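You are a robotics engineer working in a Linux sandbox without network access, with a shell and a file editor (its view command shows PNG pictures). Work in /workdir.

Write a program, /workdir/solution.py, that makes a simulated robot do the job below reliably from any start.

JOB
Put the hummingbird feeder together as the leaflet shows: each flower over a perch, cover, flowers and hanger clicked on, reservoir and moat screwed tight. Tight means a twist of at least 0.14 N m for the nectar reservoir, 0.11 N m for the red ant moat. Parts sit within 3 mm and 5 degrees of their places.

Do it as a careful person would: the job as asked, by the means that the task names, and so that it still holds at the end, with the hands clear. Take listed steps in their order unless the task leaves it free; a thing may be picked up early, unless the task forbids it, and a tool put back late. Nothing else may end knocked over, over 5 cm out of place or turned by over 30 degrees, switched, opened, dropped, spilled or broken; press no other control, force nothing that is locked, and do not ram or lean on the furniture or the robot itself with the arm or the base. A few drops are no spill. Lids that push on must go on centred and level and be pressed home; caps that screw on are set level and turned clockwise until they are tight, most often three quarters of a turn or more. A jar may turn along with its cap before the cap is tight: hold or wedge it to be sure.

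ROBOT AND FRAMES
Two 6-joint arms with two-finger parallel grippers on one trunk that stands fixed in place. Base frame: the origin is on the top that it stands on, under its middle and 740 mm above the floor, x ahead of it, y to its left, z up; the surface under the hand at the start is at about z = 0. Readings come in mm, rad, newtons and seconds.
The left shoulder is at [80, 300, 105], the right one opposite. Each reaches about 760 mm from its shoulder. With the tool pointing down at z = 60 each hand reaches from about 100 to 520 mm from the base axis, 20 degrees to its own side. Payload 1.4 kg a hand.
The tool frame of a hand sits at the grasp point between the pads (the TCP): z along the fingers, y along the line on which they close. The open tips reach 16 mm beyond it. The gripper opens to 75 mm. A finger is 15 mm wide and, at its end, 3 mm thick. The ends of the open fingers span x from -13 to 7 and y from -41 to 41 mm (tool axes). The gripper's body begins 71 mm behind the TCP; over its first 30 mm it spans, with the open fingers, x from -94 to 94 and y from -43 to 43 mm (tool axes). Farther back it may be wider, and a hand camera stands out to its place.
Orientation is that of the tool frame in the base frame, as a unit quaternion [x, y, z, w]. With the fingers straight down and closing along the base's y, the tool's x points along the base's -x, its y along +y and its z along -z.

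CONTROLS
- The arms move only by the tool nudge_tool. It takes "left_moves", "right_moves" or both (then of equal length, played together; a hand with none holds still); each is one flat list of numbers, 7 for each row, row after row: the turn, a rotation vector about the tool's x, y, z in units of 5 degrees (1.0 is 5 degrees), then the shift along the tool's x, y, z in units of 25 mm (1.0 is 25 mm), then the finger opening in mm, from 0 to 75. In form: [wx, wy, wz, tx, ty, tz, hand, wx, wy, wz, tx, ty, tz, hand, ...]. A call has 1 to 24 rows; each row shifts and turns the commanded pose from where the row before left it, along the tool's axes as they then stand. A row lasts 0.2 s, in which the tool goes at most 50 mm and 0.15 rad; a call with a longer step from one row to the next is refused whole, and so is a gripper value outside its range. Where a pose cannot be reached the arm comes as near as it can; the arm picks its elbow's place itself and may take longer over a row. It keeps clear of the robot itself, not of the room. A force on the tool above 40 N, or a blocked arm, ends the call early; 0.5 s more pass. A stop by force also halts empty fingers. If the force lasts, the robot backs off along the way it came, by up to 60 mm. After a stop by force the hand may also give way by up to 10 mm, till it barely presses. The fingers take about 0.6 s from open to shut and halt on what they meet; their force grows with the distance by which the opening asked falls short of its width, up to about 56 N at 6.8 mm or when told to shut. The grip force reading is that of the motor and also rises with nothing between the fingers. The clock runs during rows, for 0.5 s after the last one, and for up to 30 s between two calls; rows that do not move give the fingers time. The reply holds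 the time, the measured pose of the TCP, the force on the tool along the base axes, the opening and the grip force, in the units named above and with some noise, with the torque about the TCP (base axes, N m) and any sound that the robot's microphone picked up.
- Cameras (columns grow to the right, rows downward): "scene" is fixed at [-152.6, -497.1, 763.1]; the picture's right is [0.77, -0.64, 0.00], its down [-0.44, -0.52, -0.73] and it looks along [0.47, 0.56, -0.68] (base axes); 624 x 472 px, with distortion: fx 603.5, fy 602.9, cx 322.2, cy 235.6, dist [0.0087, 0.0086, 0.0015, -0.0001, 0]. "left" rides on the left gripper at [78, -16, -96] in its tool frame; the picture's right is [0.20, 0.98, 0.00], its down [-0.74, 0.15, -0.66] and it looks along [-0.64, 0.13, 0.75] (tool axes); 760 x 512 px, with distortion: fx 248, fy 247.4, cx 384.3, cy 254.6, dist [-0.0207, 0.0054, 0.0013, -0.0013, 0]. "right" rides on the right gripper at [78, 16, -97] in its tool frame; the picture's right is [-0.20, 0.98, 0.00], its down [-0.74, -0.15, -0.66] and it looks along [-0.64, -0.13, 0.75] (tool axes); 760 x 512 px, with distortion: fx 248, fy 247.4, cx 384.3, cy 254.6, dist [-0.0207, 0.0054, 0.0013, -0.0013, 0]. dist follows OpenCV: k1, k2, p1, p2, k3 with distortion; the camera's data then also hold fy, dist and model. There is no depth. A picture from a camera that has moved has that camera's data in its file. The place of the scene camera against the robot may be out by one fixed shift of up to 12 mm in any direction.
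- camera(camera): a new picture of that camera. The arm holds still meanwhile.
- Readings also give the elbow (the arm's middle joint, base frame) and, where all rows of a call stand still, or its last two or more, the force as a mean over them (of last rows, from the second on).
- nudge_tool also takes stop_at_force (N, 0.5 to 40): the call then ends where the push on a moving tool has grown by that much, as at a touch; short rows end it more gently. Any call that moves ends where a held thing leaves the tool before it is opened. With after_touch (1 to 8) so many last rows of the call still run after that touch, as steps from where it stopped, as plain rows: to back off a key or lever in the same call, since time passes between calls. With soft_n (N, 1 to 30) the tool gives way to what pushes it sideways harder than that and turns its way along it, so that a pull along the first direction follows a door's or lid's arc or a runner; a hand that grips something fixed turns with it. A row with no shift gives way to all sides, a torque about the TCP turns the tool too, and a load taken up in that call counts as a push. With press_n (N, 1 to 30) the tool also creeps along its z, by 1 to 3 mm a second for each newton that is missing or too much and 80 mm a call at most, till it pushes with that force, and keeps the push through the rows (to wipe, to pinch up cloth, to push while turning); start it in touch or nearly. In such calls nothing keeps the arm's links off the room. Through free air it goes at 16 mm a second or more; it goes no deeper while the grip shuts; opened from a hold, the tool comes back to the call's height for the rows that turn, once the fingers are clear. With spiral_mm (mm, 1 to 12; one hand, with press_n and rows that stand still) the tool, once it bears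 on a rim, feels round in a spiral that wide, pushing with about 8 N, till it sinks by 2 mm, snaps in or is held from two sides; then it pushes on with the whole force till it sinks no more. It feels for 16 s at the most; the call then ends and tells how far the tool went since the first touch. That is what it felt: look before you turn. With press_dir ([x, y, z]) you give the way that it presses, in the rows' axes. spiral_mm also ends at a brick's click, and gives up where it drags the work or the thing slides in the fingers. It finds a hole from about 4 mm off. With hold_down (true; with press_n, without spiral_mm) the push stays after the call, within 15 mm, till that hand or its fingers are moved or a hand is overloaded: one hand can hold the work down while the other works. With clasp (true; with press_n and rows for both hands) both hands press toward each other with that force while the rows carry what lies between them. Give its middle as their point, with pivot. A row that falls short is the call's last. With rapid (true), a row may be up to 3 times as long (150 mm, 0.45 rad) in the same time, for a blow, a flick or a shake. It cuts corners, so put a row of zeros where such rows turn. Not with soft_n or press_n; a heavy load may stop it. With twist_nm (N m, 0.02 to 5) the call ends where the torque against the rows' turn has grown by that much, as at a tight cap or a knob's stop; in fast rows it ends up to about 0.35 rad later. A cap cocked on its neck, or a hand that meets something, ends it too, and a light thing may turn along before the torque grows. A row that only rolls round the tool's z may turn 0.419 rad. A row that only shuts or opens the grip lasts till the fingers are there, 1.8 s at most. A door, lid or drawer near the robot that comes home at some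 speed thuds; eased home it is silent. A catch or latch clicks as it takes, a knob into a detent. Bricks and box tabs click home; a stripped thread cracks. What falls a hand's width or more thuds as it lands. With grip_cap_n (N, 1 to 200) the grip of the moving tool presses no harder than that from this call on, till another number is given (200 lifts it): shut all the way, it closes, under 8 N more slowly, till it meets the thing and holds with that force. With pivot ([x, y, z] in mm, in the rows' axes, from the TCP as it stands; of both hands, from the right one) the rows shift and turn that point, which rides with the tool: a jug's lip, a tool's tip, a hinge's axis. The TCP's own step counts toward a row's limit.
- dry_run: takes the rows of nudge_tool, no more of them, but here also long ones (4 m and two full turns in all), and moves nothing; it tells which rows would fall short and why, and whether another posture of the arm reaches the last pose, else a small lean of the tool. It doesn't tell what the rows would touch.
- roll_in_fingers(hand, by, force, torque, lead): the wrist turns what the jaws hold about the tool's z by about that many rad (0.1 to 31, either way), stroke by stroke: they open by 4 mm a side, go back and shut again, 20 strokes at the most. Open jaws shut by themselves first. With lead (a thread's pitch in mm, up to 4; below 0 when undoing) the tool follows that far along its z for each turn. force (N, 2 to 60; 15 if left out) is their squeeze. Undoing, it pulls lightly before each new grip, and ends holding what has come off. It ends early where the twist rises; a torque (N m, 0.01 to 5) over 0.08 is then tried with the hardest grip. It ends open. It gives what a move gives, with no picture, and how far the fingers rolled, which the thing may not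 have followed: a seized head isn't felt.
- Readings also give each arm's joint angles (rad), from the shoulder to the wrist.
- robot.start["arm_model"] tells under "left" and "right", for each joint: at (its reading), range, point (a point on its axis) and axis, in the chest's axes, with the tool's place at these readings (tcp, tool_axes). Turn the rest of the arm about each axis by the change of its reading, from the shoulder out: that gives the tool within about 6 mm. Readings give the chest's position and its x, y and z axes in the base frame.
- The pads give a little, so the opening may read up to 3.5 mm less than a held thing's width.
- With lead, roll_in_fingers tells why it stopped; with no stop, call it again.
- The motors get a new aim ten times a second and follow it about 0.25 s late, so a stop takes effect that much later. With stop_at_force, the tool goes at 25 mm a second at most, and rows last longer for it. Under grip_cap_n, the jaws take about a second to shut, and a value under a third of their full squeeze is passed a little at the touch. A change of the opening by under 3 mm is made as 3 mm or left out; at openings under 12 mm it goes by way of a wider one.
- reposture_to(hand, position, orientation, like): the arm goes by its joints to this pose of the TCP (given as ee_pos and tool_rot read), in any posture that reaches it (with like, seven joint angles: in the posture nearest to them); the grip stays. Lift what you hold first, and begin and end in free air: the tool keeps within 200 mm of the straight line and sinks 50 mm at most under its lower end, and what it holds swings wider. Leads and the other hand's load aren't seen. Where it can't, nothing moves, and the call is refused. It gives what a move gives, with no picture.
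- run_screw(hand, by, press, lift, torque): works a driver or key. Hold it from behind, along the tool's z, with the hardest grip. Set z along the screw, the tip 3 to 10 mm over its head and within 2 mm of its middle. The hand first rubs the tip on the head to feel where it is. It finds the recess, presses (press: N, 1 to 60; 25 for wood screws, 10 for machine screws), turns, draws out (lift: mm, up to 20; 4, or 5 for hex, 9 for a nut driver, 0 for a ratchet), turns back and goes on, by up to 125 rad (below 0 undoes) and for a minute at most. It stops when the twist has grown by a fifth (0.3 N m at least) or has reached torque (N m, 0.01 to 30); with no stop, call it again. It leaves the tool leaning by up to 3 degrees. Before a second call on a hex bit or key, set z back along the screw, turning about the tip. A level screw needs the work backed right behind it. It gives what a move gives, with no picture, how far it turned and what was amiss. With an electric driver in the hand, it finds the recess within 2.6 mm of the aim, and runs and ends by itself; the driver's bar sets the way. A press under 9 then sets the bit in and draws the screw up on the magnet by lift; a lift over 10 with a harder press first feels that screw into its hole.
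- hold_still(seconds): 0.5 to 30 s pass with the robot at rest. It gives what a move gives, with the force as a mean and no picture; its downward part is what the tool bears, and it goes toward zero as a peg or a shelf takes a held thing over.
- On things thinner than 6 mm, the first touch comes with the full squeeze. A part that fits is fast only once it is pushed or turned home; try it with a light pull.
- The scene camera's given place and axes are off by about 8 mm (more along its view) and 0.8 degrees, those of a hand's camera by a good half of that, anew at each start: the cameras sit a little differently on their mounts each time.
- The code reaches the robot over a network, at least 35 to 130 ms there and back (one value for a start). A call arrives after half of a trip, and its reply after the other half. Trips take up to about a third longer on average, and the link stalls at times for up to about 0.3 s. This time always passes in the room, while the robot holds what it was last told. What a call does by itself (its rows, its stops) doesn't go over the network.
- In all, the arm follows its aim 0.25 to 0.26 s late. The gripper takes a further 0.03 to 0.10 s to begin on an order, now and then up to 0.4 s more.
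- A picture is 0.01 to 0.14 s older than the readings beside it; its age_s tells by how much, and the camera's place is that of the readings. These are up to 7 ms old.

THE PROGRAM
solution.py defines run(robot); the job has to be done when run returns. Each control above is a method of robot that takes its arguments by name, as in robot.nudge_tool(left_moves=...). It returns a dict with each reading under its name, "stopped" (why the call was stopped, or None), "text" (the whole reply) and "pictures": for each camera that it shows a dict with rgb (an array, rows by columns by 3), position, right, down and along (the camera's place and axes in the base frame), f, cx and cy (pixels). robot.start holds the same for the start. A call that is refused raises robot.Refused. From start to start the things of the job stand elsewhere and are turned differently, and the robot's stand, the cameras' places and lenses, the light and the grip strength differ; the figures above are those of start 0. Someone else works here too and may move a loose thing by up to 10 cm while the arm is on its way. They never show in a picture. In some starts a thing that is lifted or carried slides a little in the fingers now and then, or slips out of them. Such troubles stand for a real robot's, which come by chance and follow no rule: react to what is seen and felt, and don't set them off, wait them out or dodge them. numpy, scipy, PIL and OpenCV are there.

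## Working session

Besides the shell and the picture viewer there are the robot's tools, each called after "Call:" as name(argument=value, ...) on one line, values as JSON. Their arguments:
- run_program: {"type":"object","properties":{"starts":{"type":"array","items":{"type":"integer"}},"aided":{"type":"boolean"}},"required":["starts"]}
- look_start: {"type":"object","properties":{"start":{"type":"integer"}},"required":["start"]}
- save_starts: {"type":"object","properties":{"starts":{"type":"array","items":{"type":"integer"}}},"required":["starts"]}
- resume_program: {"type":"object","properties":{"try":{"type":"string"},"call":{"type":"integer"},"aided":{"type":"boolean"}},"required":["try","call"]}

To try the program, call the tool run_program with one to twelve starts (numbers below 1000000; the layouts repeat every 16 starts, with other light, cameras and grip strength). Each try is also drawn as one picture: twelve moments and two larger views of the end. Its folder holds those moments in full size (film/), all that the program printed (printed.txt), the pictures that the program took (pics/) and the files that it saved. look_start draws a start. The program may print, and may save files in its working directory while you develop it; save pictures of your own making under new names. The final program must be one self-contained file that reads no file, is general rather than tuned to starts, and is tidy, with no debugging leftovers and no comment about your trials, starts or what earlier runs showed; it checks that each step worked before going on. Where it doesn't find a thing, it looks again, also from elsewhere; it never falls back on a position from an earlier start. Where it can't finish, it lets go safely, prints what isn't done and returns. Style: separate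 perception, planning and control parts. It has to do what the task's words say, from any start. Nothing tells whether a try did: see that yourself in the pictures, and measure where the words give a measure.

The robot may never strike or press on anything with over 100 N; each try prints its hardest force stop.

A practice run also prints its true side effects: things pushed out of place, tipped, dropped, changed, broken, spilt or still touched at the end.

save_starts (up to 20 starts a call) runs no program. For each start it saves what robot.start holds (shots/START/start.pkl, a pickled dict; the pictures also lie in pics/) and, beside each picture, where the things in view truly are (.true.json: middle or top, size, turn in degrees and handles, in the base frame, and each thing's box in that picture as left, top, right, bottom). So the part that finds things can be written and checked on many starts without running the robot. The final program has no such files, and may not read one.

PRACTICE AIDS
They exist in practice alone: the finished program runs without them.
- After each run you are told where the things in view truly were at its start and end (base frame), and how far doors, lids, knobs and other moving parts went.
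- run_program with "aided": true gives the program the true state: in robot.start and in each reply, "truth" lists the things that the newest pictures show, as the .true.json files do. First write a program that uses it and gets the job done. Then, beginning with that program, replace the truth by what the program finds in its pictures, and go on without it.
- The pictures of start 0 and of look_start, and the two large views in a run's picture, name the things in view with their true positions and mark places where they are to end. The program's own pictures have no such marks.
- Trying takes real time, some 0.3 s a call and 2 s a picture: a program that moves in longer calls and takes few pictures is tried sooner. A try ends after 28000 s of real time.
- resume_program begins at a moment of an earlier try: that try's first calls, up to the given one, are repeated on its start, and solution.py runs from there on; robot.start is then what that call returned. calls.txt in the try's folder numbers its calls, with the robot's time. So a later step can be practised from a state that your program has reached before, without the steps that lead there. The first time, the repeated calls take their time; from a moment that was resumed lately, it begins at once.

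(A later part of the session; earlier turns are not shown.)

```bash
cd /workdir; cat src/40_edges.py src/45_search.py
```

```text
# ======================================================================================
# Perception: pictures and outlines
# ======================================================================================

FAR = 1e6


@lru_cache(maxsize=None)
def undistortion(fx, fy, cx, cy, distortion, size):
    matrix = np.array([[fx, 0, cx], [0, fy, cy], [0, 0, 1]])
    return cv2.initUndistortRectifyMap(matrix, np.array(distortion), None, matrix, size, cv2.CV_32FC1)


class Picture:
    """A camera picture, freed of lens distortion."""

    def __init__(self, camera, data):
        self.camera = camera
        self.focal = np.array([data["f"], data.get("fy", data["f"])], float)
        self.centre = np.array([data["cx"], data["cy"]], float)
        self.size = np.array(data["rgb"].shape[1::-1])
        maps = undistortion(*self.focal, *self.centre, tuple(data.get("dist", np.zeros(5))), tuple(self.size))
        self.rgb = cv2.remap(data["rgb"], *maps, cv2.INTER_CUBIC, borderMode=cv2.BORDER_REPLICATE).astype(np.float32)
        self.valid = (maps[0] > 1) & (maps[1] > 1) & (maps[0] < self.size[0] - 2) & (maps[1] < self.size[1] - 2)
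        u, _, vt = np.linalg.svd(np.array([data["right"], data["down"], data["along"]], float).T)
        self.stated_pose = shift(data["position"])
        self.stated_pose[:3, :3] = u @ vt

    @cached_property
    def lab(self):
        return cv2.cvtColor(self.rgb / 255, cv2.COLOR_RGB2Lab)

    def pixels(self, points):
        """Where points of the camera frame show in the picture."""
        return points[..., :2] / np.maximum(points[..., 2:], 1) * self.focal + self.centre

    def rays(self, pixels):
        slopes = (pixels - self.centre) / self.focal
        return np.concatenate([slopes, np.ones_like(slopes[..., :1])], -1)

    def inside(self, pixels, border):
        return ((pixels > border) & (pixels < self.size - 1 - border)).all(-1)


def sample(image, pixels):
    """Values of an image at a 2-D array of pixels; zero outside."""
    return cv2.remap(image, pixels.astype(np.float32), None, cv2.INTER_LINEAR)


def first_hits(slopes, solids):
    """Depth and index of the first of the solids (shape, pose in the camera) that each ray meets."""
    depths, owners = np.full(len(slopes), FAR), np.full(len(slopes), -1)
    for index, (shape, pose) in enumerate(solids):
        vertices = apply(pose, shape.vertices)
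        projected = vertices[:, :2] / np.maximum(vertices[:, 2:], 1e-3)
        rays = np.flatnonzero(((slopes >= projected.min(0)) & (slopes <= projected.max(0))).all(1))
        if not len(rays):
            continue
        faces = shape.faces[shape.facing(inverse(pose)[:3, 3])]
        faces = faces[(vertices[faces, 2] > 0).any(1)]
        corners = projected[faces]
        least, most = corners.min(1).astype(np.float32), corners.max(1).astype(np.float32)
        x, y = slopes[rays].astype(np.float32).T[:, :, None]
        ray, face = np.nonzero((x >= least[:, 0]) & (x <= most[:, 0]) & (y >= least[:, 1]) & (y <= most[:, 1]))
        walls = np.cross(vertices[faces[:, [2, 0, 1]]], vertices[faces[:, [1, 2, 0]]])
        volumes = (walls[:, 0] * vertices[faces[:, 0]]).sum(1)
        weights = (walls[face, :, :2] * slopes[rays[ray], None]).sum(2) + walls[face, :, 2]
        hit = (weights >= 0).all(1) & (weights.sum(1) > 1e-9)
        found = np.full(len(slopes), FAR)
        np.minimum.at(found, rays[ray[hit]], volumes[face[hit]] / weights[hit].sum(1))
        owners[found < depths] = index
        depths = np.minimum(depths, found)
    return depths, owners


def sphere_depths(slopes, centres, radii):
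    """Depth of the middle of the first of the spheres (in the camera frame) that each ray meets."""
    rays = np.c_[slopes, np.ones(len(slopes))]
    ahead = (centres[:, 2] > 0) & (norm(centres) > radii)
    along = (rays / norm(rays)[:, None]) @ centres[ahead].T
    met = along > np.sqrt(norm(centres[ahead]) ** 2 - radii[ahead] ** 2)
    return np.where(met, along, FAR * 10).min(1, initial=FAR * 10) / norm(rays)


@dataclass
class Outline:
    """Points on the visible edges of a solid, in its own frame."""
    points: np.ndarray
    normals: np.ndarray
    behind: np.ndarray

    def __getitem__(self, chosen):
        return Outline(self.points[chosen], self.normals[chosen], self.behind[chosen])

    def __len__(self):
        return len(self.points)


def trace(picture, solids, index, most=260):
    """Outline of one of the solids, with the index of the solid that shows beyond each point."""
    shape, pose = solids[index]
    front = shape.facing(inverse(pose)[:3, 3])[shape.edge_faces]
    drawn = (front[:, 0] != front[:, 1]) | (front.all(1) & shape.creases)
    ends = apply(pose, shape.vertices)[np.where(front[:, :1], shape.edges, shape.edges[:, ::-1])[drawn]]
    ends = ends[(ends[..., 2] > 15).all(1) & picture.inside(picture.pixels(ends), -250).any(1)]
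    along = np.diff(picture.pixels(ends), axis=1)[:, 0]
    lengths = norm(along) + 1e-9
    spacing = max(1.5, lengths.sum() / (2 * most))
    stations = np.arange(spacing / 2, lengths.sum(), spacing)
    edge = np.searchsorted(np.cumsum(lengths), stations)
    rest = ((np.cumsum(lengths)[edge] - stations) / lengths[edge])[:, None]
    points = ends[edge, 0] * rest + ends[edge, 1] * (1 - rest)
    normals = along[edge, ::-1] * [-1, 1] / lengths[edge, None]
    shown = picture.inside(picture.pixels(points), 7)
    points, normals = points[shown], normals[shown]
    if not len(points):
        return Outline(points, normals, np.zeros(0, int))
    steps = np.array([0.05, -0.05, 2.5, -1.0])[:, None, None] * normals / picture.focal
    depths, owners = first_hits((points[:, :2] / points[:, 2:] + steps).reshape(-1, 2), solids)
    depths, owners = depths.reshape(4, -1) - points[:, 2], owners.reshape(4, -1)
    seen = (depths[:2].max(0) > -0.6) & (owners[3] == index) & ((owners[2] == index) | (depths[2] > -1))
    return Outline(apply(inverse(pose), points), normals, owners[2])[seen]


def edge_strengths(picture, pixels, normals, contrasts, reach):
    """Strength of the colour step at each half pixel along the normals.

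    A contrast is the direction in Lab of the step that is expected outward, or zero for any step.
    """
    offsets = np.arange(-reach - 1.5, reach + 1.51, 0.5)
    sideways = np.array([-1.0, 0, 1])[:, None] * (normals[:, None, None, ::-1] * [1, -1])
    places = pixels[:, None, None] + offsets[:, None, None] * normals[:, None, None] + sideways
    colours = sample(picture.lab, places.reshape(len(pixels), -1, 2)).reshape(len(pixels), -1, 3, 3).mean(2)
    steps = (colours[:, 4:] - colours[:, :-4] + colours[:, 3:-1] - colours[:, 1:-3]) / 3
    strengths = norm(steps * [0.6, 1, 1])
    expected = np.sqrt(np.maximum((steps * contrasts[:, None]).sum(2), 0) * strengths)
    return offsets[2:-2], np.where(contrasts.any(1)[:, None], expected, strengths)


def find_edges(picture, pixels, normals, contrasts, reach):
    """Offset along the normal and strength of the best edge near each pixel."""
    offsets, strengths = edge_strengths(picture, pixels, normals, contrasts, reach)
    middle = strengths[:, 1:-1]
    scores = middle * (middle >= strengths[:, :-2]) * (middle > strengths[:, 2:])
    best = (scores * np.exp(-0.5 * (offsets[1:-1] / reach) ** 2)).argmax(1) + 1
    before, peak, after = (strengths[np.arange(len(best)), best + k] for k in (-1, 0, 1))
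    found = scores.max(1) > 0
    fine = np.where(found, 0.25 * (before - after) / np.minimum(before - 2 * peak + after, -1e-6), 0)
    return offsets[best] + fine, peak * found


def edge_jacobian(picture, pose, outline):
    """How far each outline point moves along its normal for a twist of the solid."""
    points = apply(pose, outline.points)
    scaled = outline.normals * picture.focal
    gradients = np.c_[scaled, -(scaled * points[:, :2]).sum(1) / points[:, 2]] / points[:, 2:] @ pose[:3, :3]
    return np.c_[np.cross(outline.points, gradients), gradients]
# ======================================================================================
# Perception: finding things by colour and silhouette
# ======================================================================================

ROBOT = -2
# The leaflet's red drawings: place across and up its face, and half their width and height.
DRAWINGS = np.array([(152, 220, 32, 24), (50, 208, 33, 18), (-51, 230, 28, 24), (-152, 216, 26, 16),
                     (152, 120, 28, 16), (50, 121, 20, 12), (-50, 138, 12, 11), (102, 37, 22, 14), (-102, 48, 25, 25)])


def ramp(values, low, high):
    return np.clip((values - low) / (high - low), 0, 1)


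def within_reach(points, reach=800):
    bases = np.array([nominal_base(side)[:2, 3] for side in SIDES])
    return (norm(points[..., None, :2] - bases).min(-1) < reach) & (points[..., X] > -200)


def colour_evidence(picture, camera):
    """For each colour, how much each pixel looks like it, judged against the table's grey."""
    logs = np.log(cv2.GaussianBlur(picture.rgb, (0, 0), 0.6).clip(0) + 10)
    tints = np.dstack([logs[..., 0] - logs[..., 1], logs[..., 2] - logs[..., 1], logs.max(2)])
    coarse = tints[4::8, 4::8]
    rays = picture.rays(lattice(*map(np.arange, coarse.shape[:2]))[:, ::-1] * 8 + 4) @ camera[:3, :3].T
    on_table = within_reach(camera[:3, 3] + rays * (camera[Z, 3] / np.maximum(-rays[:, Z:], 1e-3)), 520)
    grey = (norm(coarse[..., :2]) < 0.3) & (on_table.reshape(coarse.shape[:2]) | (on_table.sum() < 100))
    grey &= coarse[..., 2] > np.percentile(coarse[grey, 2], 70) - 0.7
    typical = np.median(coarse[grey], axis=0)
    weights = (grey * np.exp(-((coarse - typical) ** 2 @ [50, 50, 6]))).astype(np.float32)
    blur = (0, 0), picture.focal[0] ** -1 * 2500
    local = (cv2.GaussianBlur((coarse - typical) * weights[..., None], *blur)
             / (cv2.GaussianBlur(weights, *blur)[..., None] + 0.02))
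    red, blue, light = np.moveaxis(tints - typical - cv2.resize(local, tuple(picture.size)), 2, 0)
    magenta = red + blue
    evidence = {RED: ramp(red, 0.45, 0.85) * ramp(blue + 0.5 * red, 0, 0.15),
                YELLOW: ramp(-blue - 2 * red, 0.1, 0.35) * ramp(red, -0.2, -0.05) * ramp(-blue, 0.25, 0.5),
                GREEN: ramp(-magenta, 0.25, 0.55) * ramp(-red, 0.15, 0.3),
                WHITE: ramp(light, 0.08, 0.26) * ramp(-abs(magenta), -0.14, -0.07) * ramp(-abs(blue), -0.35, -0.2),
                BLACK: ramp(-light, 0.5, 1.0) * ramp(-abs(magenta), -0.45, -0.25) * ramp(-red, -0.45, -0.25),
                CREAM: ramp(light, -0.7, -0.2) * ramp(-abs(magenta), -0.2, -0.1)}
    evidence[PINK] = ramp(magenta, 0.06, 0.14) * ramp(light, -1.1, -0.7) * (1 - evidence[RED])
    evidence[TAN] = ramp(red - blue, 0.25, 0.45) * ramp(-blue - 0.6 * red, 0, 0.1) * ramp(red, 0.05, 0.12) \
        * (1 - evidence[YELLOW])
    return {colour: values.astype(np.float32) for colour, values in evidence.items()}


class View:
    """A picture, the place of its camera, and what is known to stand in front of it."""
    STEP = 3

    def __init__(self, picture, camera, solids, spheres, evidence=None):
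        self.picture, self.camera, self.from_world = picture, camera, inverse(camera)
        self.eye = camera[:3, 3]
        self.solids = [(shape, self.from_world @ pose) for shape, pose in solids]
        self.spheres = apply(self.from_world, spheres[:, :3]), spheres[:, 3]
        self.evidence = evidence or colour_evidence(picture, camera)

    def pixels(self, points):
        return self.picture.pixels(apply(self.from_world, points))

    def on_plane(self, pixels, height):
        rays = self.picture.rays(pixels) @ self.camera[:3, :3].T
        return self.eye + rays * ((self.eye[Z] - height) / np.maximum(-rays[..., Z:], 1e-3))

    @cached_property
    def layers(self):
        """Coarse pictures of the depth and the index of the solid that shows in each pixel."""
        valid = self.picture.valid[::self.STEP, ::self.STEP]
        slopes = self.picture.rays(lattice(*map(np.arange, valid.shape))[:, ::-1] * self.STEP)[:, :2]
        depths, owners = first_hits(slopes, self.solids)
        covered = (sphere_depths(slopes, *self.spheres) < depths) | ~valid.ravel()
        return np.where(covered, 0, depths).reshape(valid.shape), np.where(covered, ROBOT, owners).reshape(valid.shape)

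    def presence(self, index, kind):
        """Pixels in which the solid should show, and the share of them that has its colours."""
        shown = self.layers[1] == index
        matching = sum(self.evidence[colour][::self.STEP, ::self.STEP][shown] for colour in set(kind.colours))
        return shown.sum() * self.STEP ** 2, matching.sum() / max(shown.sum(), 1)

    def free_depths(self, ignored):
        """How far the camera sees in each pixel, if the ignored solids are not there."""
        depths = np.where(np.isin(self.layers[1], ignored), FAR, self.layers[0]).astype(np.float32)
        depths = cv2.erode(depths, np.ones((3, 3)))
        return np.repeat(np.repeat(depths, self.STEP, 0), self.STEP, 1)[:self.picture.size[1], :self.picture.size[0]]

    def unhidden(self, points, free_depths):
        local = apply(self.from_world, points)
        limits = cv2.remap(free_depths, self.picture.pixels(local).astype(np.float32), None, cv2.INTER_NEAREST)
        return ((local[..., Z] > 10) & (local[..., Z] < limits)).astype(np.float32)


@dataclass
class Sighting:
    kind: Kind
    pose: np.ndarray
    score: float
    fit: object = None

    @property
    def middle(self):
        return apply(self.pose, self.kind.shape.middle)


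def silhouettes(kind, pose, eye, height, cell):
    """A template for each colour: the thing as seen from the eye, cast onto a level plane."""
    samples = kind.shape.samples(round(kind.shape.radius / 24, 1))
    points, middle = apply(pose, samples), apply(pose, kind.shape.middle)
    order = np.argsort(-norm(points - eye))
    cast = eye + (points - eye) * ((eye[Z] - height) / (eye[Z] - points[:, Z:]).clip(20))
    cells = np.round((cast - middle)[order, :2] / cell * 2).astype(int).clip(-80, 80)
    half = abs(cells).max(0) // 2 + 5
    labels = np.full(4 * half + 1, -1)
    labels[tuple((cells + 2 * half).T)] = kind.colour_at(samples)[order]
    masks = {colour: cv2.morphologyEx(np.float32(labels == colour), cv2.MORPH_CLOSE, np.ones((3, 3)))
             for colour in set(kind.colours)}
    return {colour: cv2.blur(mask, (2, 2))[::2, ::2] for colour, mask in masks.items()}


def overlap_scores(templates, evidence, visible):
    """How well the templates match the evidence at each place: 1 if fully, with a clear surround."""
    def correlate(image, kernel):
        return cv2.filter2D(image, -1, kernel, borderType=cv2.BORDER_CONSTANT).clip(0)
    whole = sum(templates.values())
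    near, wide = (cv2.dilate(np.float32(whole > 0.2), cv2.getStructuringElement(cv2.MORPH_ELLIPSE, (size, size)))
                  for size in (3, 9))
    coloured = sum(evidence.values()) * visible
    common = sum(correlate(evidence[colour] * visible, template) for colour, template in templates.items())
    expected, found = correlate(visible, whole ** 2), correlate(coloured ** 2, near)
    clutter = correlate(coloured + 0.4 * (1 - visible), wide - near) / (wide - near).sum()
    return 2 * common / (expected + found + 1e-3) * np.sqrt(ramp(expected / (whole ** 2).sum(), 0, 0.85)) - clutter


def patches(view, kind, free_depths):
    """Table places of the patches of colour that are large enough for a thing of that kind."""
    height = apply(kind.rests[0], kind.shape.middle)[Z]
    main = kind.colours[len(kind.colours) // 2]
    mask = np.uint8((view.evidence[main] > 0.4) & (free_depths > 0))
    if main in (BLACK, WHITE, PINK):
        mask = cv2.morphologyEx(mask, cv2.MORPH_OPEN, np.ones((3, 3)))
    places = view.on_plane(np.c_[columns, rows], height)
    depths = apply(view.from_world, places)[:, Z]
    usable = within_reach(places) & (depths < free_depths[rows, columns])
    labels = cv2.connectedComponents(mask)[1][rows, columns][usable]
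    areas = np.bincount(labels, (depths[usable] / view.picture.focal[0]) ** 2, 1) / kind.shape.radius ** 2
    found = [places[usable][labels == label] for label in np.flatnonzero((areas > 0.08) & (areas < 60))]
    return [patch for patch in found if len(patch) >= 12]


def match(view, kind, rest, patch, free_depths):
    """The poses in which a thing in that resting pose fits a patch of colour best."""
    height, cell = apply(rest, kind.shape.middle)[Z], kind.shape.radius / 13
    patch = view.on_plane(view.pixels(patch), height)
    centre = np.median(patch[:, :2], axis=0)
    low = np.maximum(patch[:, :2].min(0), centre - 60 * cell) - 20 * cell
    high = np.minimum(patch[:, :2].max(0), centre + 60 * cell) + 20 * cell
    xs, ys = np.arange(low[X], high[X], cell), np.arange(low[Y], high[Y], cell)
    grid = lattice(xs, ys, [height]).reshape(len(xs), len(ys), 3)
    visible, pixels = view.unhidden(grid, free_depths), view.pixels(grid)
    evidence = {colour: sample(view.evidence[colour], pixels) for colour in set(kind.colours)}
    yaws = np.arange(0, max(kind.period_at(rest), 1e-3), 10 * DEG)
    scores = np.array([overlap_scores(silhouettes(kind, shift(centre) @ spin(yaw) @ rest, view.eye, height, cell),
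                                      evidence, visible) for yaw in yaws])
    best, found = scores.max(0), []
    for i, j in np.argwhere((best > 0.45) & (best == cv2.dilate(best, np.ones((13, 13)))) & within_reach(grid)):
        first = scores[:, i, j].argmax()
        other_end = scores * (abs(wrap(yaws - yaws[first])) > 2)[:, None, None] * (norm(grid - grid[i, j]) < 5 * cell)
        for turn, row, column in ((first, i, j), np.unravel_index(other_end.argmax(), scores.shape)):
            if turn == first and (row, column) == (i, j) or other_end[turn, row, column] > best[i, j] - 0.1:
                found.append(Sighting(kind, shift([xs[row], ys[column]]) @ spin(yaws[turn]) @ rest,
                                      scores[turn, row, column]))
    return found


def find_things(view, kinds, ignored):
    """Sightings of things of these kinds on the table, best first. The ignored solids hide nothing."""
    free_depths = view.free_depths(ignored)
    sightings = [sighting for kind in kinds for patch in patches(view, kind, free_depths) for rest in kind.rests
                 for sighting in match(view, kind, rest, patch, free_depths)]
    return sorted(sightings, key=lambda sighting: -sighting.score)


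def same_place(a, b):
    """Whether two things would overlap so much that only one of them can be there."""
    radii = [min(thing.kind.shape.high[:2]) for thing in (a, b)]
    return LEAFLET not in (a.kind, b.kind) and norm((a.middle - b.middle)[:2]) < max(*radii, 0.75 * sum(radii))


def distinct(sightings):
    kept = []
    for sighting in sightings:
        if not any(same_place(sighting, other) for other in kept):
            kept.append(sighting)
    return kept


def find_leaflet(view, ignored):
    """The upright leaflet, by its pattern of red drawings on blank paper."""
    seen = np.float32(view.free_depths(ignored) > 0)
    reddish = cv2.GaussianBlur(view.evidence[RED] + view.evidence[PINK], (0, 0), 1) * seen
    blank = view.evidence[CREAM] * seen
    marks = DRAWINGS[:, None, :2] + DRAWINGS[:, None, 2:] * circle(4, 0.5)
    margins = DRAWINGS[:, None, :2] + (DRAWINGS[:, None, 2:] + 14) * circle(4)
    face = apply(LEAFLET.rests[0] @ spin(LEAFLET_LEAN, Y), np.insert(np.r_[marks, margins].reshape(-1, 2), 0, 0, axis=1))
    places = lattice(np.arange(300, 900, 16), np.arange(-600, 600, 16), np.arange(-70, 71, 7) * DEG)
    for step in (4, 1, 0):
        scores = []
        for chunk in np.array_split(places, len(places) // 20000 + 1):
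            pixels = view.picture.pixels(apply(view.from_world @ shift(chunk[:, :2]) @ spin(chunk[:, 2]), face))
            red, paper, shown = (sample(image, pixels).reshape(-1, 2, len(DRAWINGS), 4).mean(3)
                                 for image in (reddish, blank, seen))
            scores.append(((red[:, 0] - red[:, 1]) * (0.3 + 0.7 * paper[:, 1]) - 0.3 * shown[:, 0]).sum(1))
        best = places[np.argmax(np.concatenate(scores))]
        places = best + lattice(*[np.arange(-4, 5)] * 3) * [step, step, 0.4 * step * DEG]
    return Sighting(LEAFLET, shift(best[:2]) @ spin(best[2]) @ LEAFLET.rests[0], scores[0].max())


def cover_turn(view, pose):
    """The turn of the cover that puts its spigots on their dark holes, if these show clearly."""
    turns = np.arange(-45, 45) * DEG
    angles = turns[:, None, None] + np.arange(4)[:, None] * QUARTER + np.array([0, -0.15, 0.15])
    points = apply(pose @ spin(angles.reshape(len(turns), -1)), [SPIGOT_RADIUS, 0, 22])
    light = sample(view.picture.rgb[..., 0], view.pixels(points)).reshape(angles.shape)
    shown = view.unhidden(raised(shift(points), 4)[..., :3, 3], view.free_depths([])).reshape(angles.shape).all(2)
    darkness = (np.log((light[..., 1:].min(2) + 10) / (light[..., 0] + 10)).clip(-0.1, 0.5) * shown).sum(1)
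    best = darkness.argmax()
    rivals = darkness[abs(wrap(turns - turns[best], QUARTER)) > 12 * DEG]
    return turns[best] if darkness[best] > 2 * rivals.max().clip(0) + 0.25 else None


def colour_search(view, things, pivot, spread, free_depths, random):
    """The motion about a pivot that lays things (kind, pose) best on their colours.

    The motion is drawn from twists with the given spread, in ever narrower rounds.
    """
    clouds = []
    for kind, pose in things:
        samples = kind.shape.samples(round(kind.shape.radius / 6, 1))
        samples = samples[random.permutation(len(samples))[:60]]
        clouds.append((apply(inverse(pivot) @ pose, samples), kind.colour_at(samples)))
    elite = np.zeros((1, 6))
    for narrowing in (1, 0.3, 0.1, 0.03):
        twists = elite[random.integers(len(elite), size=2500)] + random.normal(size=(2500, 6)) * spread * narrowing
        motions = shift(twists[:, 3:])
        motions[:, :3, :3] = Rotation.from_rotvec(twists[:, :3]).as_matrix()
        scores = -0.01 * norm(twists / (spread + 1e-9)) ** 2
        for cloud, colours in clouds:
            points = apply(pivot @ motions, cloud)
            pixels, shown = view.pixels(points), view.unhidden(points, free_depths)
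            matching = sum(sample(view.evidence[colour], pixels) * (colours == colour) for colour in set(colours))
            scores += ((matching * shown).sum(1) + 4) / (shown.sum(1) + 8)
        order = np.argsort(-scores)
        elite = twists[order[:25]]
    return pivot @ motions[order[0]] @ inverse(pivot)
```

```bash
cd /workdir; cat src/50_filter.py
```

```text
# ======================================================================================
# Perception: the filter that holds the places of arms, cameras and things together
# ======================================================================================


def variances(*deviations):
    return np.diag(np.concatenate([np.atleast_1d(values) for values in deviations]).astype(float) ** 2)


def spread_about(pose, pivot, deviations):
    """Covariance of a pose's own twist, from deviations about and along the axes of a pivot frame."""
    carry = adjoint(inverse(pose) @ pivot)
    return carry @ variances(deviations) @ carry.T


class Belief:
    """The joint uncertainty of all unknowns: a Kalman filter on small corrections."""

    def __init__(self):
        self.unknowns, self.cov = [], np.zeros((0, 0))

    def add(self, unknown, cov):
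        unknown.belief, unknown.span = self, slice(len(self.cov), len(self.cov) + len(cov))
        self.unknowns.append(unknown)
        self.cov = np.pad(self.cov, (0, len(cov)))
        self.loosen(unknown.span, cov)

    def loosen(self, span, cov, keep=1.0):
        self.cov[span] *= keep
        self.cov[:, span] *= keep
        self.cov[span, span] += cov

    def fuse(self, measure):
        """Takes in a measurement: a function that gives its whitened rows and its misfit."""
        total = np.zeros(len(self.cov))
        for _ in range(3):
            rows, misfit = measure()
            gain = np.linalg.solve(rows @ self.cov @ rows.T + np.eye(len(rows)), rows @ self.cov).T
            step = gain @ (misfit + rows @ total) - total
            total += step
            for unknown in self.unknowns:
                unknown.correct(step[unknown.span])
        kept = np.eye(len(self.cov)) - gain @ rows
        self.cov = kept @ self.cov @ kept.T + gain @ gain.T


def surprise(cov, misfit):
    """Negative log-likelihood of a misfit, but for a constant."""
    return 0.5 * (misfit @ np.linalg.solve(cov, misfit) + np.linalg.slogdet(cov)[1])


class Placement:
    """An uncertain pose, in the world or riding on a parent."""

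    def __init__(self, belief, pose, cov, parent=None):
        self.pose, self.parent = pose, parent
        belief.add(self, cov)

    @property
    def world(self):
        return self.parent.world @ self.pose if self.parent else self.pose

    def correct(self, step):
        self.pose = self.pose @ from_twist(step)

    def jacobian(self):
        """Its own twist for each correction of the unknowns."""
        rows = np.zeros((6, len(self.belief.cov)))
        rows[:, self.span] = np.eye(6)
        return rows + adjoint(inverse(self.pose)) @ self.parent.jacobian() if self.parent else rows

    def seen_from(self, other):
        """Its pose relative to another placement, and the jacobian of that."""
        pose = inverse(other.world) @ self.world
        return pose, self.jacobian() - adjoint(inverse(pose)) @ other.jacobian()


class Size:
    """By how much the things of a kind look larger than their model, and so nearer than they are."""

    def __init__(self, belief, kind):
        self.excess = 0.0
        belief.add(self, variances(0.002 + 0.15 / kind.shape.radius))

    def correct(self, step):
        self.excess += step[0]


class ArmModel:
    """Turns motor readings into the true place of an arm. Like a placement, it stands for the tool."""
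    SLOP = np.array([0.06, 0.06, 0.08, 0.15, 0.15, 0.15]) * DEG

    def __init__(self, belief, side, start):
        self.side, self.motors, self.width = side, read_joints(side, start), start[side + "_grip_width"]
        self.base = Placement(belief, nominal_base(side), variances([0.8 * DEG] * 3, [7, 7, 5]))
        self.offsets, self.slop = np.zeros(6), np.zeros(6)
        self.compliance = np.array([0.05, 0.05, 0.15, 0.6, 1.2, 1.2]) * DEG
        belief.add(self, variances(np.array([1.5, 1.5, 1.5, 2.5, 2.5, 3.5]) * DEG,
                                   np.array([0, 0.06, 0.15, 0.4, 0.6, 0]) * DEG, self.SLOP))
        self.slop_span = slice(self.span.stop - 6, self.span.stop)

    def correct(self, step):
        self.offsets, self.compliance, self.slop = (self.offsets, self.compliance, self.slop) + step.reshape(3, 6)

    def move_to(self, motors):
        """What the model leaves unexplained changes as the joints move."""
        keep = np.exp(-norm(motors - self.motors) / 0.6)
        self.belief.loosen(self.slop_span, variances(self.SLOP) * (1 - keep ** 2), keep)
        self.motors, self.slop = motors, self.slop * keep

    def errors(self, angles):
        return self.offsets + self.slop + self.compliance * gravity_torques(angles)

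    def motors_for(self, angles):
        return angles - self.errors(angles - self.errors(angles))

    @property
    def angles(self):
        return self.motors + self.errors(self.motors)

    @property
    def world(self):
        return self.base.world @ forward(self.angles)

    def jacobian(self):
        frames = link_frames(self.angles)
        to_tool = adjoint(inverse(frames[6]))
        rows, twists = to_tool @ self.base.jacobian(), to_tool @ joint_twists(frames)
        rows[:, self.span] = np.c_[twists, twists * gravity_torques(self.motors), twists]
        return rows

    def spheres(self, angles=None, fingers=False):
        """Spheres over the links and the hand, as the arm stands or at other angles."""
        frames = self.base.world @ link_frames(self.angles if angles is None else angles)
        hand = hand_spheres(self.side, round(self.width))[0 if fingers else FINGER_SPHERES:]
        return np.r_[np.c_[link_spheres(frames)], np.c_[apply(frames[6], hand[:, :3]), hand[:, 3]]]


SUPPORTED = 0.62  # share of a silhouette that has to lie on edges
# Colours in Lab, for the step to expect across an edge.
LAB = {RED: (45, 55, 35), PINK: (70, 14, 4), YELLOW: (80, -10, 70), GREEN: (45, -32, 22), WHITE: (90, 0, 1),
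       BLACK: (15, 0, 0), TAN: (62, 8, 28), CREAM: (80, 1, 5), None: (62, 0, -1)}


def contrast(inside, outside):
    step = np.subtract(LAB[outside], LAB[inside]) * [0.3, 1, 1]
    return step / norm(step) if norm(step) > 3 else np.zeros(3)


@dataclass
class Fit:
    """Poses of some solids in the camera frame, measured on their outlines."""
    poses: list
    rows: np.ndarray      # whitened weights on the stacked twists of the poses
    offsets: np.ndarray   # what is left of the whitened misfit at these poses
    support: np.ndarray   # for each solid, the share of its silhouette that lies on edges
    detail: np.ndarray    # the same for all its edges, inner ones included


def visible_outline(view, solids, index, kinds):
    """A solid's outline clear of the arms, and the colour step to expect across each point."""
    outline = trace(view.picture, solids, index)
    points = apply(solids[index][1], outline.points)
    outline = outline[sphere_depths(points[:, :2] / points[:, 2:], *view.spheres) > points[:, 2]]
    if kinds[index] is None:
        outline = outline[outline.behind < 0]
    colours = kinds[index].colour_at(outline.points) if kinds[index] else np.full(len(outline), BLACK)
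    beyond = [kind.colours[len(kind.colours) // 2] if kind else BLACK for kind in kinds] + [None]
    steps = {(colour, other): contrast(colour, beyond[other]) * (other != index)
             for colour, other in set(zip(colours, outline.behind))}
    return outline, np.array([steps[pair] for pair in zip(colours, outline.behind)]).reshape(-1, 3)


def edge_equations(picture, pose, outline, contrasts, reach):
    """Normal equations for the twist that lays an outline on the edges, and which points lie there."""
    points = apply(pose, outline.points)
    scale = picture.focal[0] / np.median(points[:, Z])
    offsets, strengths = find_edges(picture, picture.pixels(points), outline.normals, contrasts, reach)
    outer = contrasts.any(1)
    weights = ramp(strengths, 1, 7) / (1 + (offsets / max(reach / 3, 0.6)) ** 2) * np.where(outer, 1, 0.6)
    weights *= min(0.35, 40 / len(outline)) / (0.4 ** 2 + (0.15 * scale) ** 2)
    rows = np.c_[edge_jacobian(picture, pose, outline), outer, offsets]
    normal = rows.T @ (rows * weights[:, None])
    normal -= np.outer(normal[6], normal[6]) / (normal[6, 6] + 0.35 ** -2)
    return normal[:6, :6], normal[:6, 7], (abs(offsets) < 1 + 0.3 * scale) & (strengths > 2)


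def fit_outlines(view, solids, kinds, indices, prior, reach):
    """Fits some of the solids to the picture's edges, under a prior covariance on their stacked twists."""
    solids, starts, size = list(solids), [solids[index][1] for index in indices], 6 * len(indices)
    twists, support, detail = np.zeros(size), np.zeros(len(indices)), np.zeros(len(indices))
    reaches = np.r_[reach, np.round(np.geomspace(reach, 2, 5))]
    for step, reach in enumerate(reaches):
        for index, start, twist in zip(indices, starts, twists.reshape(-1, 6)):
            solids[index] = solids[index][0], start @ from_twist(twist)
        if step % 4 == 0:
            outlines = [visible_outline(view, solids, index, kinds) for index in indices]
        information, pull = np.zeros((size, size)), np.zeros(size)
        for k, (index, (outline, contrasts)) in enumerate(zip(indices, outlines)):
            if len(outline) >= 12:
                own = slice(6 * k, 6 * k + 6)
                information[own, own], pull[own], on_edge = edge_equations(
                    view.picture, solids[index][1], outline, contrasts, reach)
                outer = contrasts.any(1)
                support[k], detail[k] = (on_edge[outer].sum() + 3 * on_edge.mean()) / (outer.sum() + 3), on_edge.mean()
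        twists = prior @ np.linalg.solve(np.eye(size) + information @ prior, pull + information @ twists)
    rows, offsets = np.zeros((size, size)), np.zeros(size)
    for k, index in enumerate(indices):
        (shape, pose), own = solids[index], slice(6 * k, 6 * k + 6)
        sight = apply(pose, shape.middle) @ pose[:3, :3]
        blur = 0.1 + 0.002 * shape.radius + 0.25 * norm(sight) / view.picture.focal[0]
        floor = spread_about(np.eye(4), shift(shape.middle), [blur / shape.radius + 0.002] * 3 + [blur] * 3)
        floor[3:, 3:] += np.outer(sight, sight) * (0.6 * blur / shape.radius) ** 2
        limited = np.linalg.solve(np.eye(6) + information[own, own] @ floor, np.c_[information[own, own], pull[own]])
        values, vectors = np.linalg.eigh((limited[:, :6] + limited[:, :6].T) / 2)
        roots = np.sqrt(values.clip(1e-9)) * (support[k] > SUPPORTED)
        rows[own, own], offsets[own] = roots[:, None] * vectors.T, vectors.T @ limited[:, 6] * roots / values.clip(1e-9)
    return Fit([solids[index][1] for index in indices], rows, offsets, support, detail)
```

```bash
cd /workdir; cat src/55_world.py
```

```text
# ======================================================================================
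# Perception: the world as the cameras show it
# ======================================================================================

ON_TABLE = np.array([0.004, 0.004, 0, 0, 0, 0.15])
GLIDE = np.array([0, 0, 0.1, 4, 4, 0])
SLIDE = np.array([0.03, 0.08, 0.03, 3, 0.5, 3])


class Body(Placement):
    """A thing on the table, in a hand, or fitted on the basin."""

    def __init__(self, belief, kind):
        super().__init__(belief, np.eye(4), np.zeros((6, 6)))
        self.kind = kind
        self.confirmed = False       # a hand camera has matched its outline
        self.turn_known = kind is not COVER
        self.seen = False            # its outline matched in the newest picture
        self.absent = False          # its colour was not where it should have shown in the newest picture
        self.unsettled = False       # let go on the feeder and not yet measured there
        self.fast = False            # clicked on, pushed home or screwed tight

    @property
    def middle(self):
        return apply(self.world, self.kind.shape.middle)

    @property
    def root(self):
        return self.parent.root if isinstance(self.parent, Body) and not self.unsettled else self

    def pivot(self, pose=None):
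        """The frame about which it would slide: the tool's in a hand, else upright at its middle."""
        if isinstance(self.parent, ArmModel):
            return self.parent.world
        return shift(apply(self.world if pose is None else pose, self.kind.shape.middle))

    def anchor(self, parent, pose, deviations):
        """Puts it afresh at a pose in the world, riding on a parent from now on."""
        self.parent, self.pose = parent, inverse(parent.world) @ pose if parent else pose
        self.belief.loosen(self.span, spread_about(pose, self.pivot(), deviations), keep=0)

    def play(self):
        """Covariance of what may have happened to it unnoticed."""
        if self.unsettled:
            return spread_about(self.world, self.pivot(), [0.05, 0.05, 0.05, 1.5, 1.5, 2])
        return spread_about(self.world, self.pivot(), SLIDE if self.parent else GLIDE)


class Floor:
    """The stretch of table that is known to have no wall on it, and where it is still worth searching."""

    def __init__(self, spheres):
        self.corners = np.zeros((0, 2))
        self.extend(spheres[:, :2], spheres[:, 3])
        places = lattice(np.arange(-60, 800, 40), np.arange(-960, 961, 40), [10])
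        self.places = places[within_reach(places, 740)]
        self.interest = np.where(within_reach(self.places, 560), 1, 0.4)

    def extend(self, centres, radii):
        points = centres[:, None, :2] + np.multiply.outer(np.broadcast_to(radii, len(centres)), circle(8))
        hull = ConvexHull(np.r_[self.corners, points.reshape(-1, 2)])
        self.corners, self.sides = hull.points[hull.vertices], hull.equations

    def beyond(self, points):
        return (points[..., :2] @ self.sides[:, :2].T + self.sides[:, 2]).max(-1)

    def searched(self, view):
        shown = view.unhidden(self.places[None], view.free_depths([]))[0]
        self.interest *= 1 - 0.85 * shown * ramp(-norm(self.places - view.eye), -560, -360)

    def suspect(self, place):
        self.interest += 5 * np.exp(-0.5 * (norm(self.places[:, :2] - place[:2]) / 80) ** 2)


class World:
    """Keeps track of the arms and of all things, picture by picture."""

    def __init__(self, start):
        self.belief, self.bodies, self.random = Belief(), [], np.random.default_rng(0)
        self.arms = {side: ArmModel(self.belief, side, start) for side in SIDES}
        self.floor = Floor(np.vstack([POLE_SPHERES[:2]] + [arm.spheres(fingers=True) for arm in self.arms.values()]))
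        self.sizes = {kind: Size(self.belief, kind) for kind in (LEAFLET, *SMALL_THINGS)}
        self.feeder = None  # the basin, once it stands at the work spot
        self.decoys = []    # things that were sighted but didn't bear a close look
        self.hands = {side: Placement(self.belief, np.eye(4), np.zeros((6, 6)), arm) for side, arm in self.arms.items()}
        pictures = {name: Picture(name, start["pictures"][name]) for name in ("scene", *SIDES)}
        self.cameras = {"scene": Placement(self.belief, pictures["scene"].stated_pose,
                                           variances([0.9 * DEG] * 3, [10, 10, 14]))}
        self.stated_mounts, self.stated_shifts, self.finger_fits = {}, {}, dict.fromkeys(SIDES, 0)
        for side, arm in self.arms.items():
            tool, stated = nominal_base(side) @ forward(arm.motors), pictures[side].stated_pose
            mount = inverse(tool) @ stated
            mount[:3, 3] = CAMERA_PLACE * [1, SIDES[side], 1]
            self.stated_mounts[side], self.stated_shifts[side] = mount, (tool @ mount - stated)[:3, 3]
            self.cameras[side] = Placement(self.belief, mount, variances([0.5 * DEG] * 3, [3, 3.5, 6]), arm)
        for name, picture in pictures.items():
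            self.observe(picture)

    def of_kind(self, kind):
        return [body for body in self.bodies if body.kind is kind]

    def missing(self):
        return [kind for kind in (LEAFLET, *SMALL_THINGS)
                if sum(body.confirmed for body in self.of_kind(kind)) < kind.count]

    def carried_by(self, parent):
        """The things that ride on an arm or on a thing, directly or not."""
        riders = [body for body in self.bodies if body.parent is parent]
        return riders + [rider for body in riders for rider in self.carried_by(body)]

    def forget(self, body):
        self.bodies.remove(body)
        if body.confirmed:
            self.floor.suspect(body.middle)

    def dismiss(self, body):
        self.forget(body)
        self.decoys.append(body)

    def uncertainty(self, body, other):
        """Deviation of a body's middle relative to another placement, in its worst direction."""
        rows = (adjoint(shift(-body.kind.shape.middle)) @ body.seen_from(other)[1])[3:]
        return np.sqrt(np.linalg.eigvalsh(rows @ self.belief.cov @ rows.T)[-1])

    def view(self, picture, evidence=None):
        """The view of a picture. Its solids are the bodies, then fingers, palms and base plates."""
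        solids = [(body.kind.shape, body.world) for body in self.bodies]
        solids += [(hand_shapes(side, round(max(arm.width, 1), 1))[piece], arm.world)
                   for piece in (0, 1) for side, arm in self.arms.items()]
        solids += [(PLATE, arm.base.world) for arm in self.arms.values()]
        spheres = [POLE_SPHERES] + [arm.spheres() for side, arm in self.arms.items() if side != picture.camera]
        if picture.camera in SIDES:
            spheres.append(self.arms[picture.camera].spheres()[:UPPER_SPHERES])
        view = View(picture, self.cameras[picture.camera].world, solids, np.vstack(spheres) + [0, 0, 0, 3], evidence)
        view.bodies, view.kinds = list(self.bodies), [body.kind for body in self.bodies] + [None] * 6
        return view

    def observe(self, picture):
        """Takes in a picture: corrects the arm and the things, and looks for what isn't where it was."""
        side = picture.camera
        if side in SIDES:
            stated = shift(self.stated_shifts[side]) @ picture.stated_pose @ inverse(self.stated_mounts[side])
            motors = backward(inverse(nominal_base(side)) @ stated)
            if abs(motors - self.arms[side].motors).max() < 0.05:
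                self.arms[side].move_to(motors)
        view = self.view(picture)
        if side in SIDES and self.finger_fits[side] < 4 and self.arms[side].width > 60:
            self.fit_fingers(view)
            view = self.view(picture, view.evidence)
        camera = self.cameras[side].jacobian()[:3]
        if side not in SIDES or np.trace(camera @ self.belief.cov @ camera.T) > (1.6 * DEG) ** 2:
            self.register(view)
            view = self.view(picture, view.evidence)
        doubted = self.follow(view)
        if doubted or self.missing():
            self.discover(self.view(picture, view.evidence), doubted)
        if side in SIDES:
            self.floor.searched(view)
        for body in self.bodies:
            if body.seen and body.confirmed and not body.parent:
                self.floor.extend(apply(body.world, body.kind.shape.vertices), 0 if body.kind is LEAFLET else 35)

    # Measurements

    def apparent(self, thing, camera):
        """The pose in a camera's frame at which a thing's model looks as the thing does, and its jacobian."""
        pose, jacobian = thing.seen_from(camera)
        if isinstance(thing, Body):
            size, sight = self.sizes[thing.kind], apply(pose, thing.kind.shape.middle)
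            jacobian[3:, size.span.start] = -sight @ pose[:3, :3]
            pose = shift(-size.excess * sight) @ pose
        return pose, jacobian

    def outline_measure(self, camera, members, fit):
        def measure():
            poses, jacobians = zip(*[self.apparent(member, camera) for member in members])
            twists = np.concatenate([to_twist(inverse(pose) @ fitted) for pose, fitted in zip(poses, fit.poses)])
            return fit.rows @ np.vstack(jacobians), fit.rows @ twists + fit.offsets
        return measure

    def bearing_measure(self, view, body, sighting, looseness=1.0):
        """The direction in which a body's middle was sighted."""
        camera, middle = self.cameras[view.picture.camera], body.kind.shape.middle
        sighted = apply(view.from_world, sighting.middle)
        across = np.linalg.svd(sighted[None])[2][1:]
        noise = looseness * (1.5 + 0.06 * body.kind.shape.radius + norm(sighted) / view.picture.focal[0])

        def measure():
            pose, jacobian = body.seen_from(camera)
            rows = across @ pose[:3, :3] @ (adjoint(shift(-middle)) @ jacobian)[3:]
            return rows / noise, -across @ apply(pose, middle) / noise
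        return measure

    def fuse(self, measures):
        if measures:
            self.belief.fuse(lambda: map(np.concatenate, zip(*[measure() for measure in measures])))

    def fit_fingers(self, view):
        """The fingers' outline tells how the camera sits on the hand."""
        side = view.picture.camera
        camera, hand, index = self.cameras[side], self.hands[side], len(view.bodies) + list(SIDES).index(side)
        jacobian = hand.seen_from(camera)[1]
        solids = list(view.solids)
        for reach in (14, 8) if not self.finger_fits[side] else (4,):
            fit = fit_outlines(view, solids, view.kinds, [index], 9 * jacobian @ self.belief.cov @ jacobian.T, reach)
            solids[index], solids[index + 2] = (solids[index][0], fit.poses[0]), (solids[index + 2][0], fit.poses[0])
        if fit.support[0] > SUPPORTED:
            self.finger_fits[side] += 1
            self.fuse([self.outline_measure(camera, [hand], fit)])

    def register(self, view):
        """Finds the camera's place roughly, by pairing sightings with the things known so far."""
        loose = [body for body in view.bodies if not body.parent and not self.carried_by(body)]
        ignored = [view.bodies.index(body) for body in loose if body.kind is not LEAFLET]
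        sightings = [sighting for sighting in distinct(find_things(view, {body.kind for body in loose} - {LEAFLET},
                                                                   ignored)) if sighting.score > 0.6][:16]
        if self.of_kind(LEAFLET):
            sightings = [found for found in [find_leaflet(view, ignored)] if found.score > 1.5] + sightings
        options = [(number, body) for number, sighting in enumerate(sightings) for body in loose
                   if (body.kind is sighting.kind or {body.kind, sighting.kind} == {BASIN, COVER})
                   and norm(body.middle - sighting.middle) < 60 + 0.25 * norm(sighting.middle - view.eye)]
        if not options:
            return
        measures = [self.bearing_measure(view, body, sightings[number], 1.5) for number, body in options]
        rows, misfit = map(np.concatenate, zip(*[measure() for measure in measures]))
        cov = rows @ self.belief.cov @ rows.T + np.eye(len(rows))

        def cost(chosen):
            picked = (2 * np.array(chosen, int)[:, None] + [0, 1]).ravel()
            return surprise(cov[np.ix_(picked, picked)], misfit[picked]) - sum(
                7 if options[k][1].kind is sightings[options[k][0]].kind else 5 for k in chosen)
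        beam = [()]
        for number in range(len(sightings)):
            beam += [chosen + (k,) for chosen in beam for k, (other, body) in enumerate(options)
                     if other == number and all(options[taken][1] is not body for taken in chosen)]
            beam = sorted(beam, key=cost)[:25]
        self.fuse([measures[k] for k in beam[0]])

    # Following known things

    def size_in(self, view, thing):
        """A thing's radius in pixels."""
        return thing.kind.shape.radius * view.picture.focal[0] / norm(thing.middle - view.eye)

    def fit_group(self, view, root, members, motion=np.eye(4)):
        """Fits a thing and what sits on it, starting from their expected poses moved by a motion."""
        camera = self.cameras[view.picture.camera]
        jacobian = np.vstack([self.apparent(member, camera)[1] for member in members])
        prior = jacobian @ self.belief.cov @ jacobian.T
        turned_by = np.sqrt(np.trace(prior[3:6, 3:6])) * view.picture.focal[0] / norm(root.middle - view.eye)
        prior = 4 * prior + jacobian[:, root.span] @ root.play() @ jacobian[:, root.span].T
        solids = [(shape, view.from_world @ motion @ view.camera @ pose if body and body.root is root else pose)
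                  for (shape, pose), body in zip(view.solids, view.bodies + [None] * 6)]
        reach = np.clip(round(2 * turned_by), 4, np.clip(self.size_in(view, root) // 2, 4, 12))
        return fit_outlines(view, solids, view.kinds, [view.bodies.index(member) for member in members], prior, reach)

    def search_group(self, view, root, members):
        """Looks farther round for a thing in a hand or for the feeder. Returns a motion and a fit."""
        held = isinstance(root.parent, ArmModel)
        free_depths = view.free_depths([index for index, body in enumerate(view.bodies) if body.root is root])
        spreads = [3 * SLIDE, 8 * SLIDE] if held else [np.array([0.1, 0.1, 0.2, 4, 4, 7])] if root.unsettled else [
            3 * GLIDE, 14 * GLIDE]
        for spread in spreads:
            motion = colour_search(view, [(member.kind, member.world) for member in members], root.pivot(), spread,
                                   free_depths, self.random)
            fit = self.fit_group(view, root, members, motion)
            if np.median(fit.support) > SUPPORTED + 0.08:
                return motion, fit
        return None, None

    def follow(self, view):
        """Measures the things that should show. Returns those that don't seem to be in their places."""
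        camera, near = self.cameras[view.picture.camera], view.picture.camera in SIDES
        groups, doubted = {}, []
        for index, body in enumerate(view.bodies):
            body.seen = False
            pixels, share = view.presence(index, body.kind)
            size = self.size_in(view, body)
            body.absent = pixels > max(60, 0.4 * size ** 2) and share < 0.3 and body.kind is not LEAFLET
            if near and size > 9 and pixels > max(80, 0.25 * size ** 2):
                groups.setdefault(body.root, []).append(body)
            elif body.absent and not body.parent:
                doubted.append(body)
        measures = {}
        for root, members in groups.items():
            fit = self.fit_group(view, root, members)
            if np.median(fit.support) < SUPPORTED + 0.08 or any(member.absent for member in members):
                if root.parent or self.carried_by(root):
                    motion, found = self.search_group(view, root, members)
                    if found and found.support.mean() > fit.support.mean() + 0.05:
                        fit = found
                        root.pose = root.pose @ inverse(root.world) @ motion @ root.world
                        self.belief.loosen(root.span, 4 * root.play())
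                elif root.kind is not LEAFLET:
                    doubted.append(root)
                    continue
            for member, support in zip(members, fit.support):
                member.seen = support > SUPPORTED
                member.absent &= not member.seen
            if fit.rows.any():
                measures[root] = self.outline_measure(camera, members, fit)
        if measures:
            self.explain(measures, self.arms[view.picture.camera])
            self.fuse(list(measures.values()))
        for body in view.bodies:
            if body.seen and not body.confirmed:
                doubted.append(body)
            if body.seen and body.kind is COVER:
                self.index_cover(self.view(view.picture, view.evidence), body)
        return doubted

    def explain(self, measures, arm):
        """Loosens the things that must have moved, or the arm if it must have given way."""
        rows, misfit = map(np.concatenate, zip(*[measure() for measure in measures.values()]))
        cov = rows @ self.belief.cov @ rows.T + np.eye(len(rows))
        causes = [(root.span, root.play()) for root in measures] + [(arm.slop_span, variances(6 * arm.SLOP))]
        while causes:
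            widened = [cov + rows[:, span] @ play @ rows[:, span].T for span, play in causes]
            best = np.argmin([surprise(option, misfit) for option in widened])
            if surprise(widened[best], misfit) + 3 > surprise(cov, misfit):
                break
            cov = widened[best]
            self.belief.loosen(*causes.pop(best))

    def index_cover(self, view, cover):
        """The cover's outline is round; its spigots tell how it is turned."""
        turn = cover_turn(view, cover.world)
        if turn is not None and (not cover.turn_known or abs(turn) > 5 * DEG) and not isinstance(cover.parent, Body):
            cover.pose, cover.turn_known = cover.pose @ spin(turn), True
            self.belief.loosen(cover.span, variances([0, 0, 2 * DEG, 0, 0, 0]))

    # Finding things anew

    def check_sighting(self, view, sighting, ignored):
        """Fits a sighted thing to the edges."""
        kept = [index for index in range(len(view.solids)) if index not in ignored]
        solids = [view.solids[index] for index in kept] + [(sighting.kind.shape, view.from_world @ sighting.pose)]
        camera = adjoint(inverse(solids[-1][1])) @ self.cameras[view.picture.camera].jacobian()
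        prior = camera @ self.belief.cov @ camera.T + spread_about(sighting.pose, shift(sighting.middle),
                                                                   GLIDE + 3 * ON_TABLE)
        return fit_outlines(view, solids, [view.kinds[index] for index in kept] + [sighting.kind], [len(kept)], prior,
                            np.clip(self.size_in(view, sighting) // 5, 3, 10))

    def discover(self, view, doubted):
        """Looks for missing and doubted things among the colours that nothing known accounts for."""
        camera, near = self.cameras[view.picture.camera], view.picture.camera in SIDES
        open_cases = [body for body in view.bodies if (body in doubted or not body.confirmed)
                      and body.kind is not LEAFLET and not self.carried_by(body)]
        ignored = [view.bodies.index(body) for body in open_cases]
        if not self.of_kind(LEAFLET):
            sighting = find_leaflet(view, ignored)
            if sighting.score > 1.8:
                self.bodies.append(Body(self.belief, LEAFLET))
                self.bodies[-1].anchor(None, sighting.pose, ON_TABLE + [0, 0, 0.06, 80, 80, 0])
                self.fuse([self.bearing_measure(view, self.bodies[-1], sighting, 0.5)])
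                view = self.view(view.picture, view.evidence)
        for leaflet in self.of_kind(LEAFLET):
            leaflet.confirmed |= leaflet.seen
        settled = [body for body in view.bodies if body not in open_cases]
        kinds = {body.kind for body in doubted} | set(self.missing())
        kinds |= {BASIN, COVER} if kinds & {BASIN, COVER} else set()
        sightings = [sighting for sighting in find_things(view, kinds - {LEAFLET}, ignored) if sighting.score > 0.55
                     and not any(same_place(sighting, body) for body in settled if not body.parent and body.seen)][:32]
        for sighting in sightings:
            if self.size_in(view, sighting) > (9 if near else 16):
                sighting.fit = self.check_sighting(view, sighting, ignored)
                sighting.score = (sighting.score + sighting.fit.support[0] + sighting.fit.detail[0]) / 3
        for sighting in distinct(sorted(sightings, key=lambda sighting: -sighting.score)):
            sure = (near and sighting.fit is not None and sighting.fit.support[0] > 0.72 and sighting.score > 0.7
                    and norm(sighting.middle - view.eye) < (480 if sighting.kind is HANGER else 700))
            decoy = any(body.kind is sighting.kind and norm(body.middle - sighting.middle) < 40 for body in self.decoys)
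            if sighting.score < (0.8 if decoy else 0.66) or decoy and not sure:
                continue
            body = self.identify(sighting, open_cases, doubted, sure)
            if body is None:
                continue
            if body in open_cases:
                open_cases.remove(body)
            if body.seen and norm(body.middle - sighting.middle) < 6 and not body.confirmed:
                body.confirmed = sure
            elif sure:
                body.anchor(None, sighting.pose, ON_TABLE + [0, 0, 0.3, 60, 60, 0])
                body.confirmed, body.seen, body.absent, body.turn_known = True, True, False, body.kind is not COVER
                self.fuse([self.outline_measure(camera, [body], sighting.fit)])
            elif body.absent or norm(body.middle - sighting.middle) > 8 + 2 * self.uncertainty(body, camera):
                body.anchor(None, sighting.pose, ON_TABLE + [0, 0, 0.2, 80, 80, 0])
                body.confirmed, body.absent, body.turn_known = False, False, body.kind is not COVER
                self.fuse([self.bearing_measure(view, body, sighting)])
        for body in open_cases:
            complete = body.kind not in self.missing()
            displaced = any(other.seen and not other.parent and same_place(body, other) for other in self.bodies
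                            if other not in open_cases)
            if body.absent or (not body.confirmed and (complete or displaced)):
                self.forget(body)

    def identify(self, sighting, open_cases, doubted, sure):
        """The known thing that a sighting most likely is, or a new one if one of its kind is missing."""
        def distance(body):
            return norm(body.middle - sighting.middle)
        rivals = sorted((body for body in open_cases if body.kind is sighting.kind), key=distance)
        for body in rivals:
            if distance(body) < (140 if body in doubted and body.confirmed and (sure or body.absent) else 35):
                return body
        if sighting.kind not in self.missing() or len(rivals) > sighting.kind.count + 1 and not sure:
            return None
        self.bodies.append(Body(self.belief, sighting.kind))
        self.bodies[-1].absent = True
        return self.bodies[-1]
```

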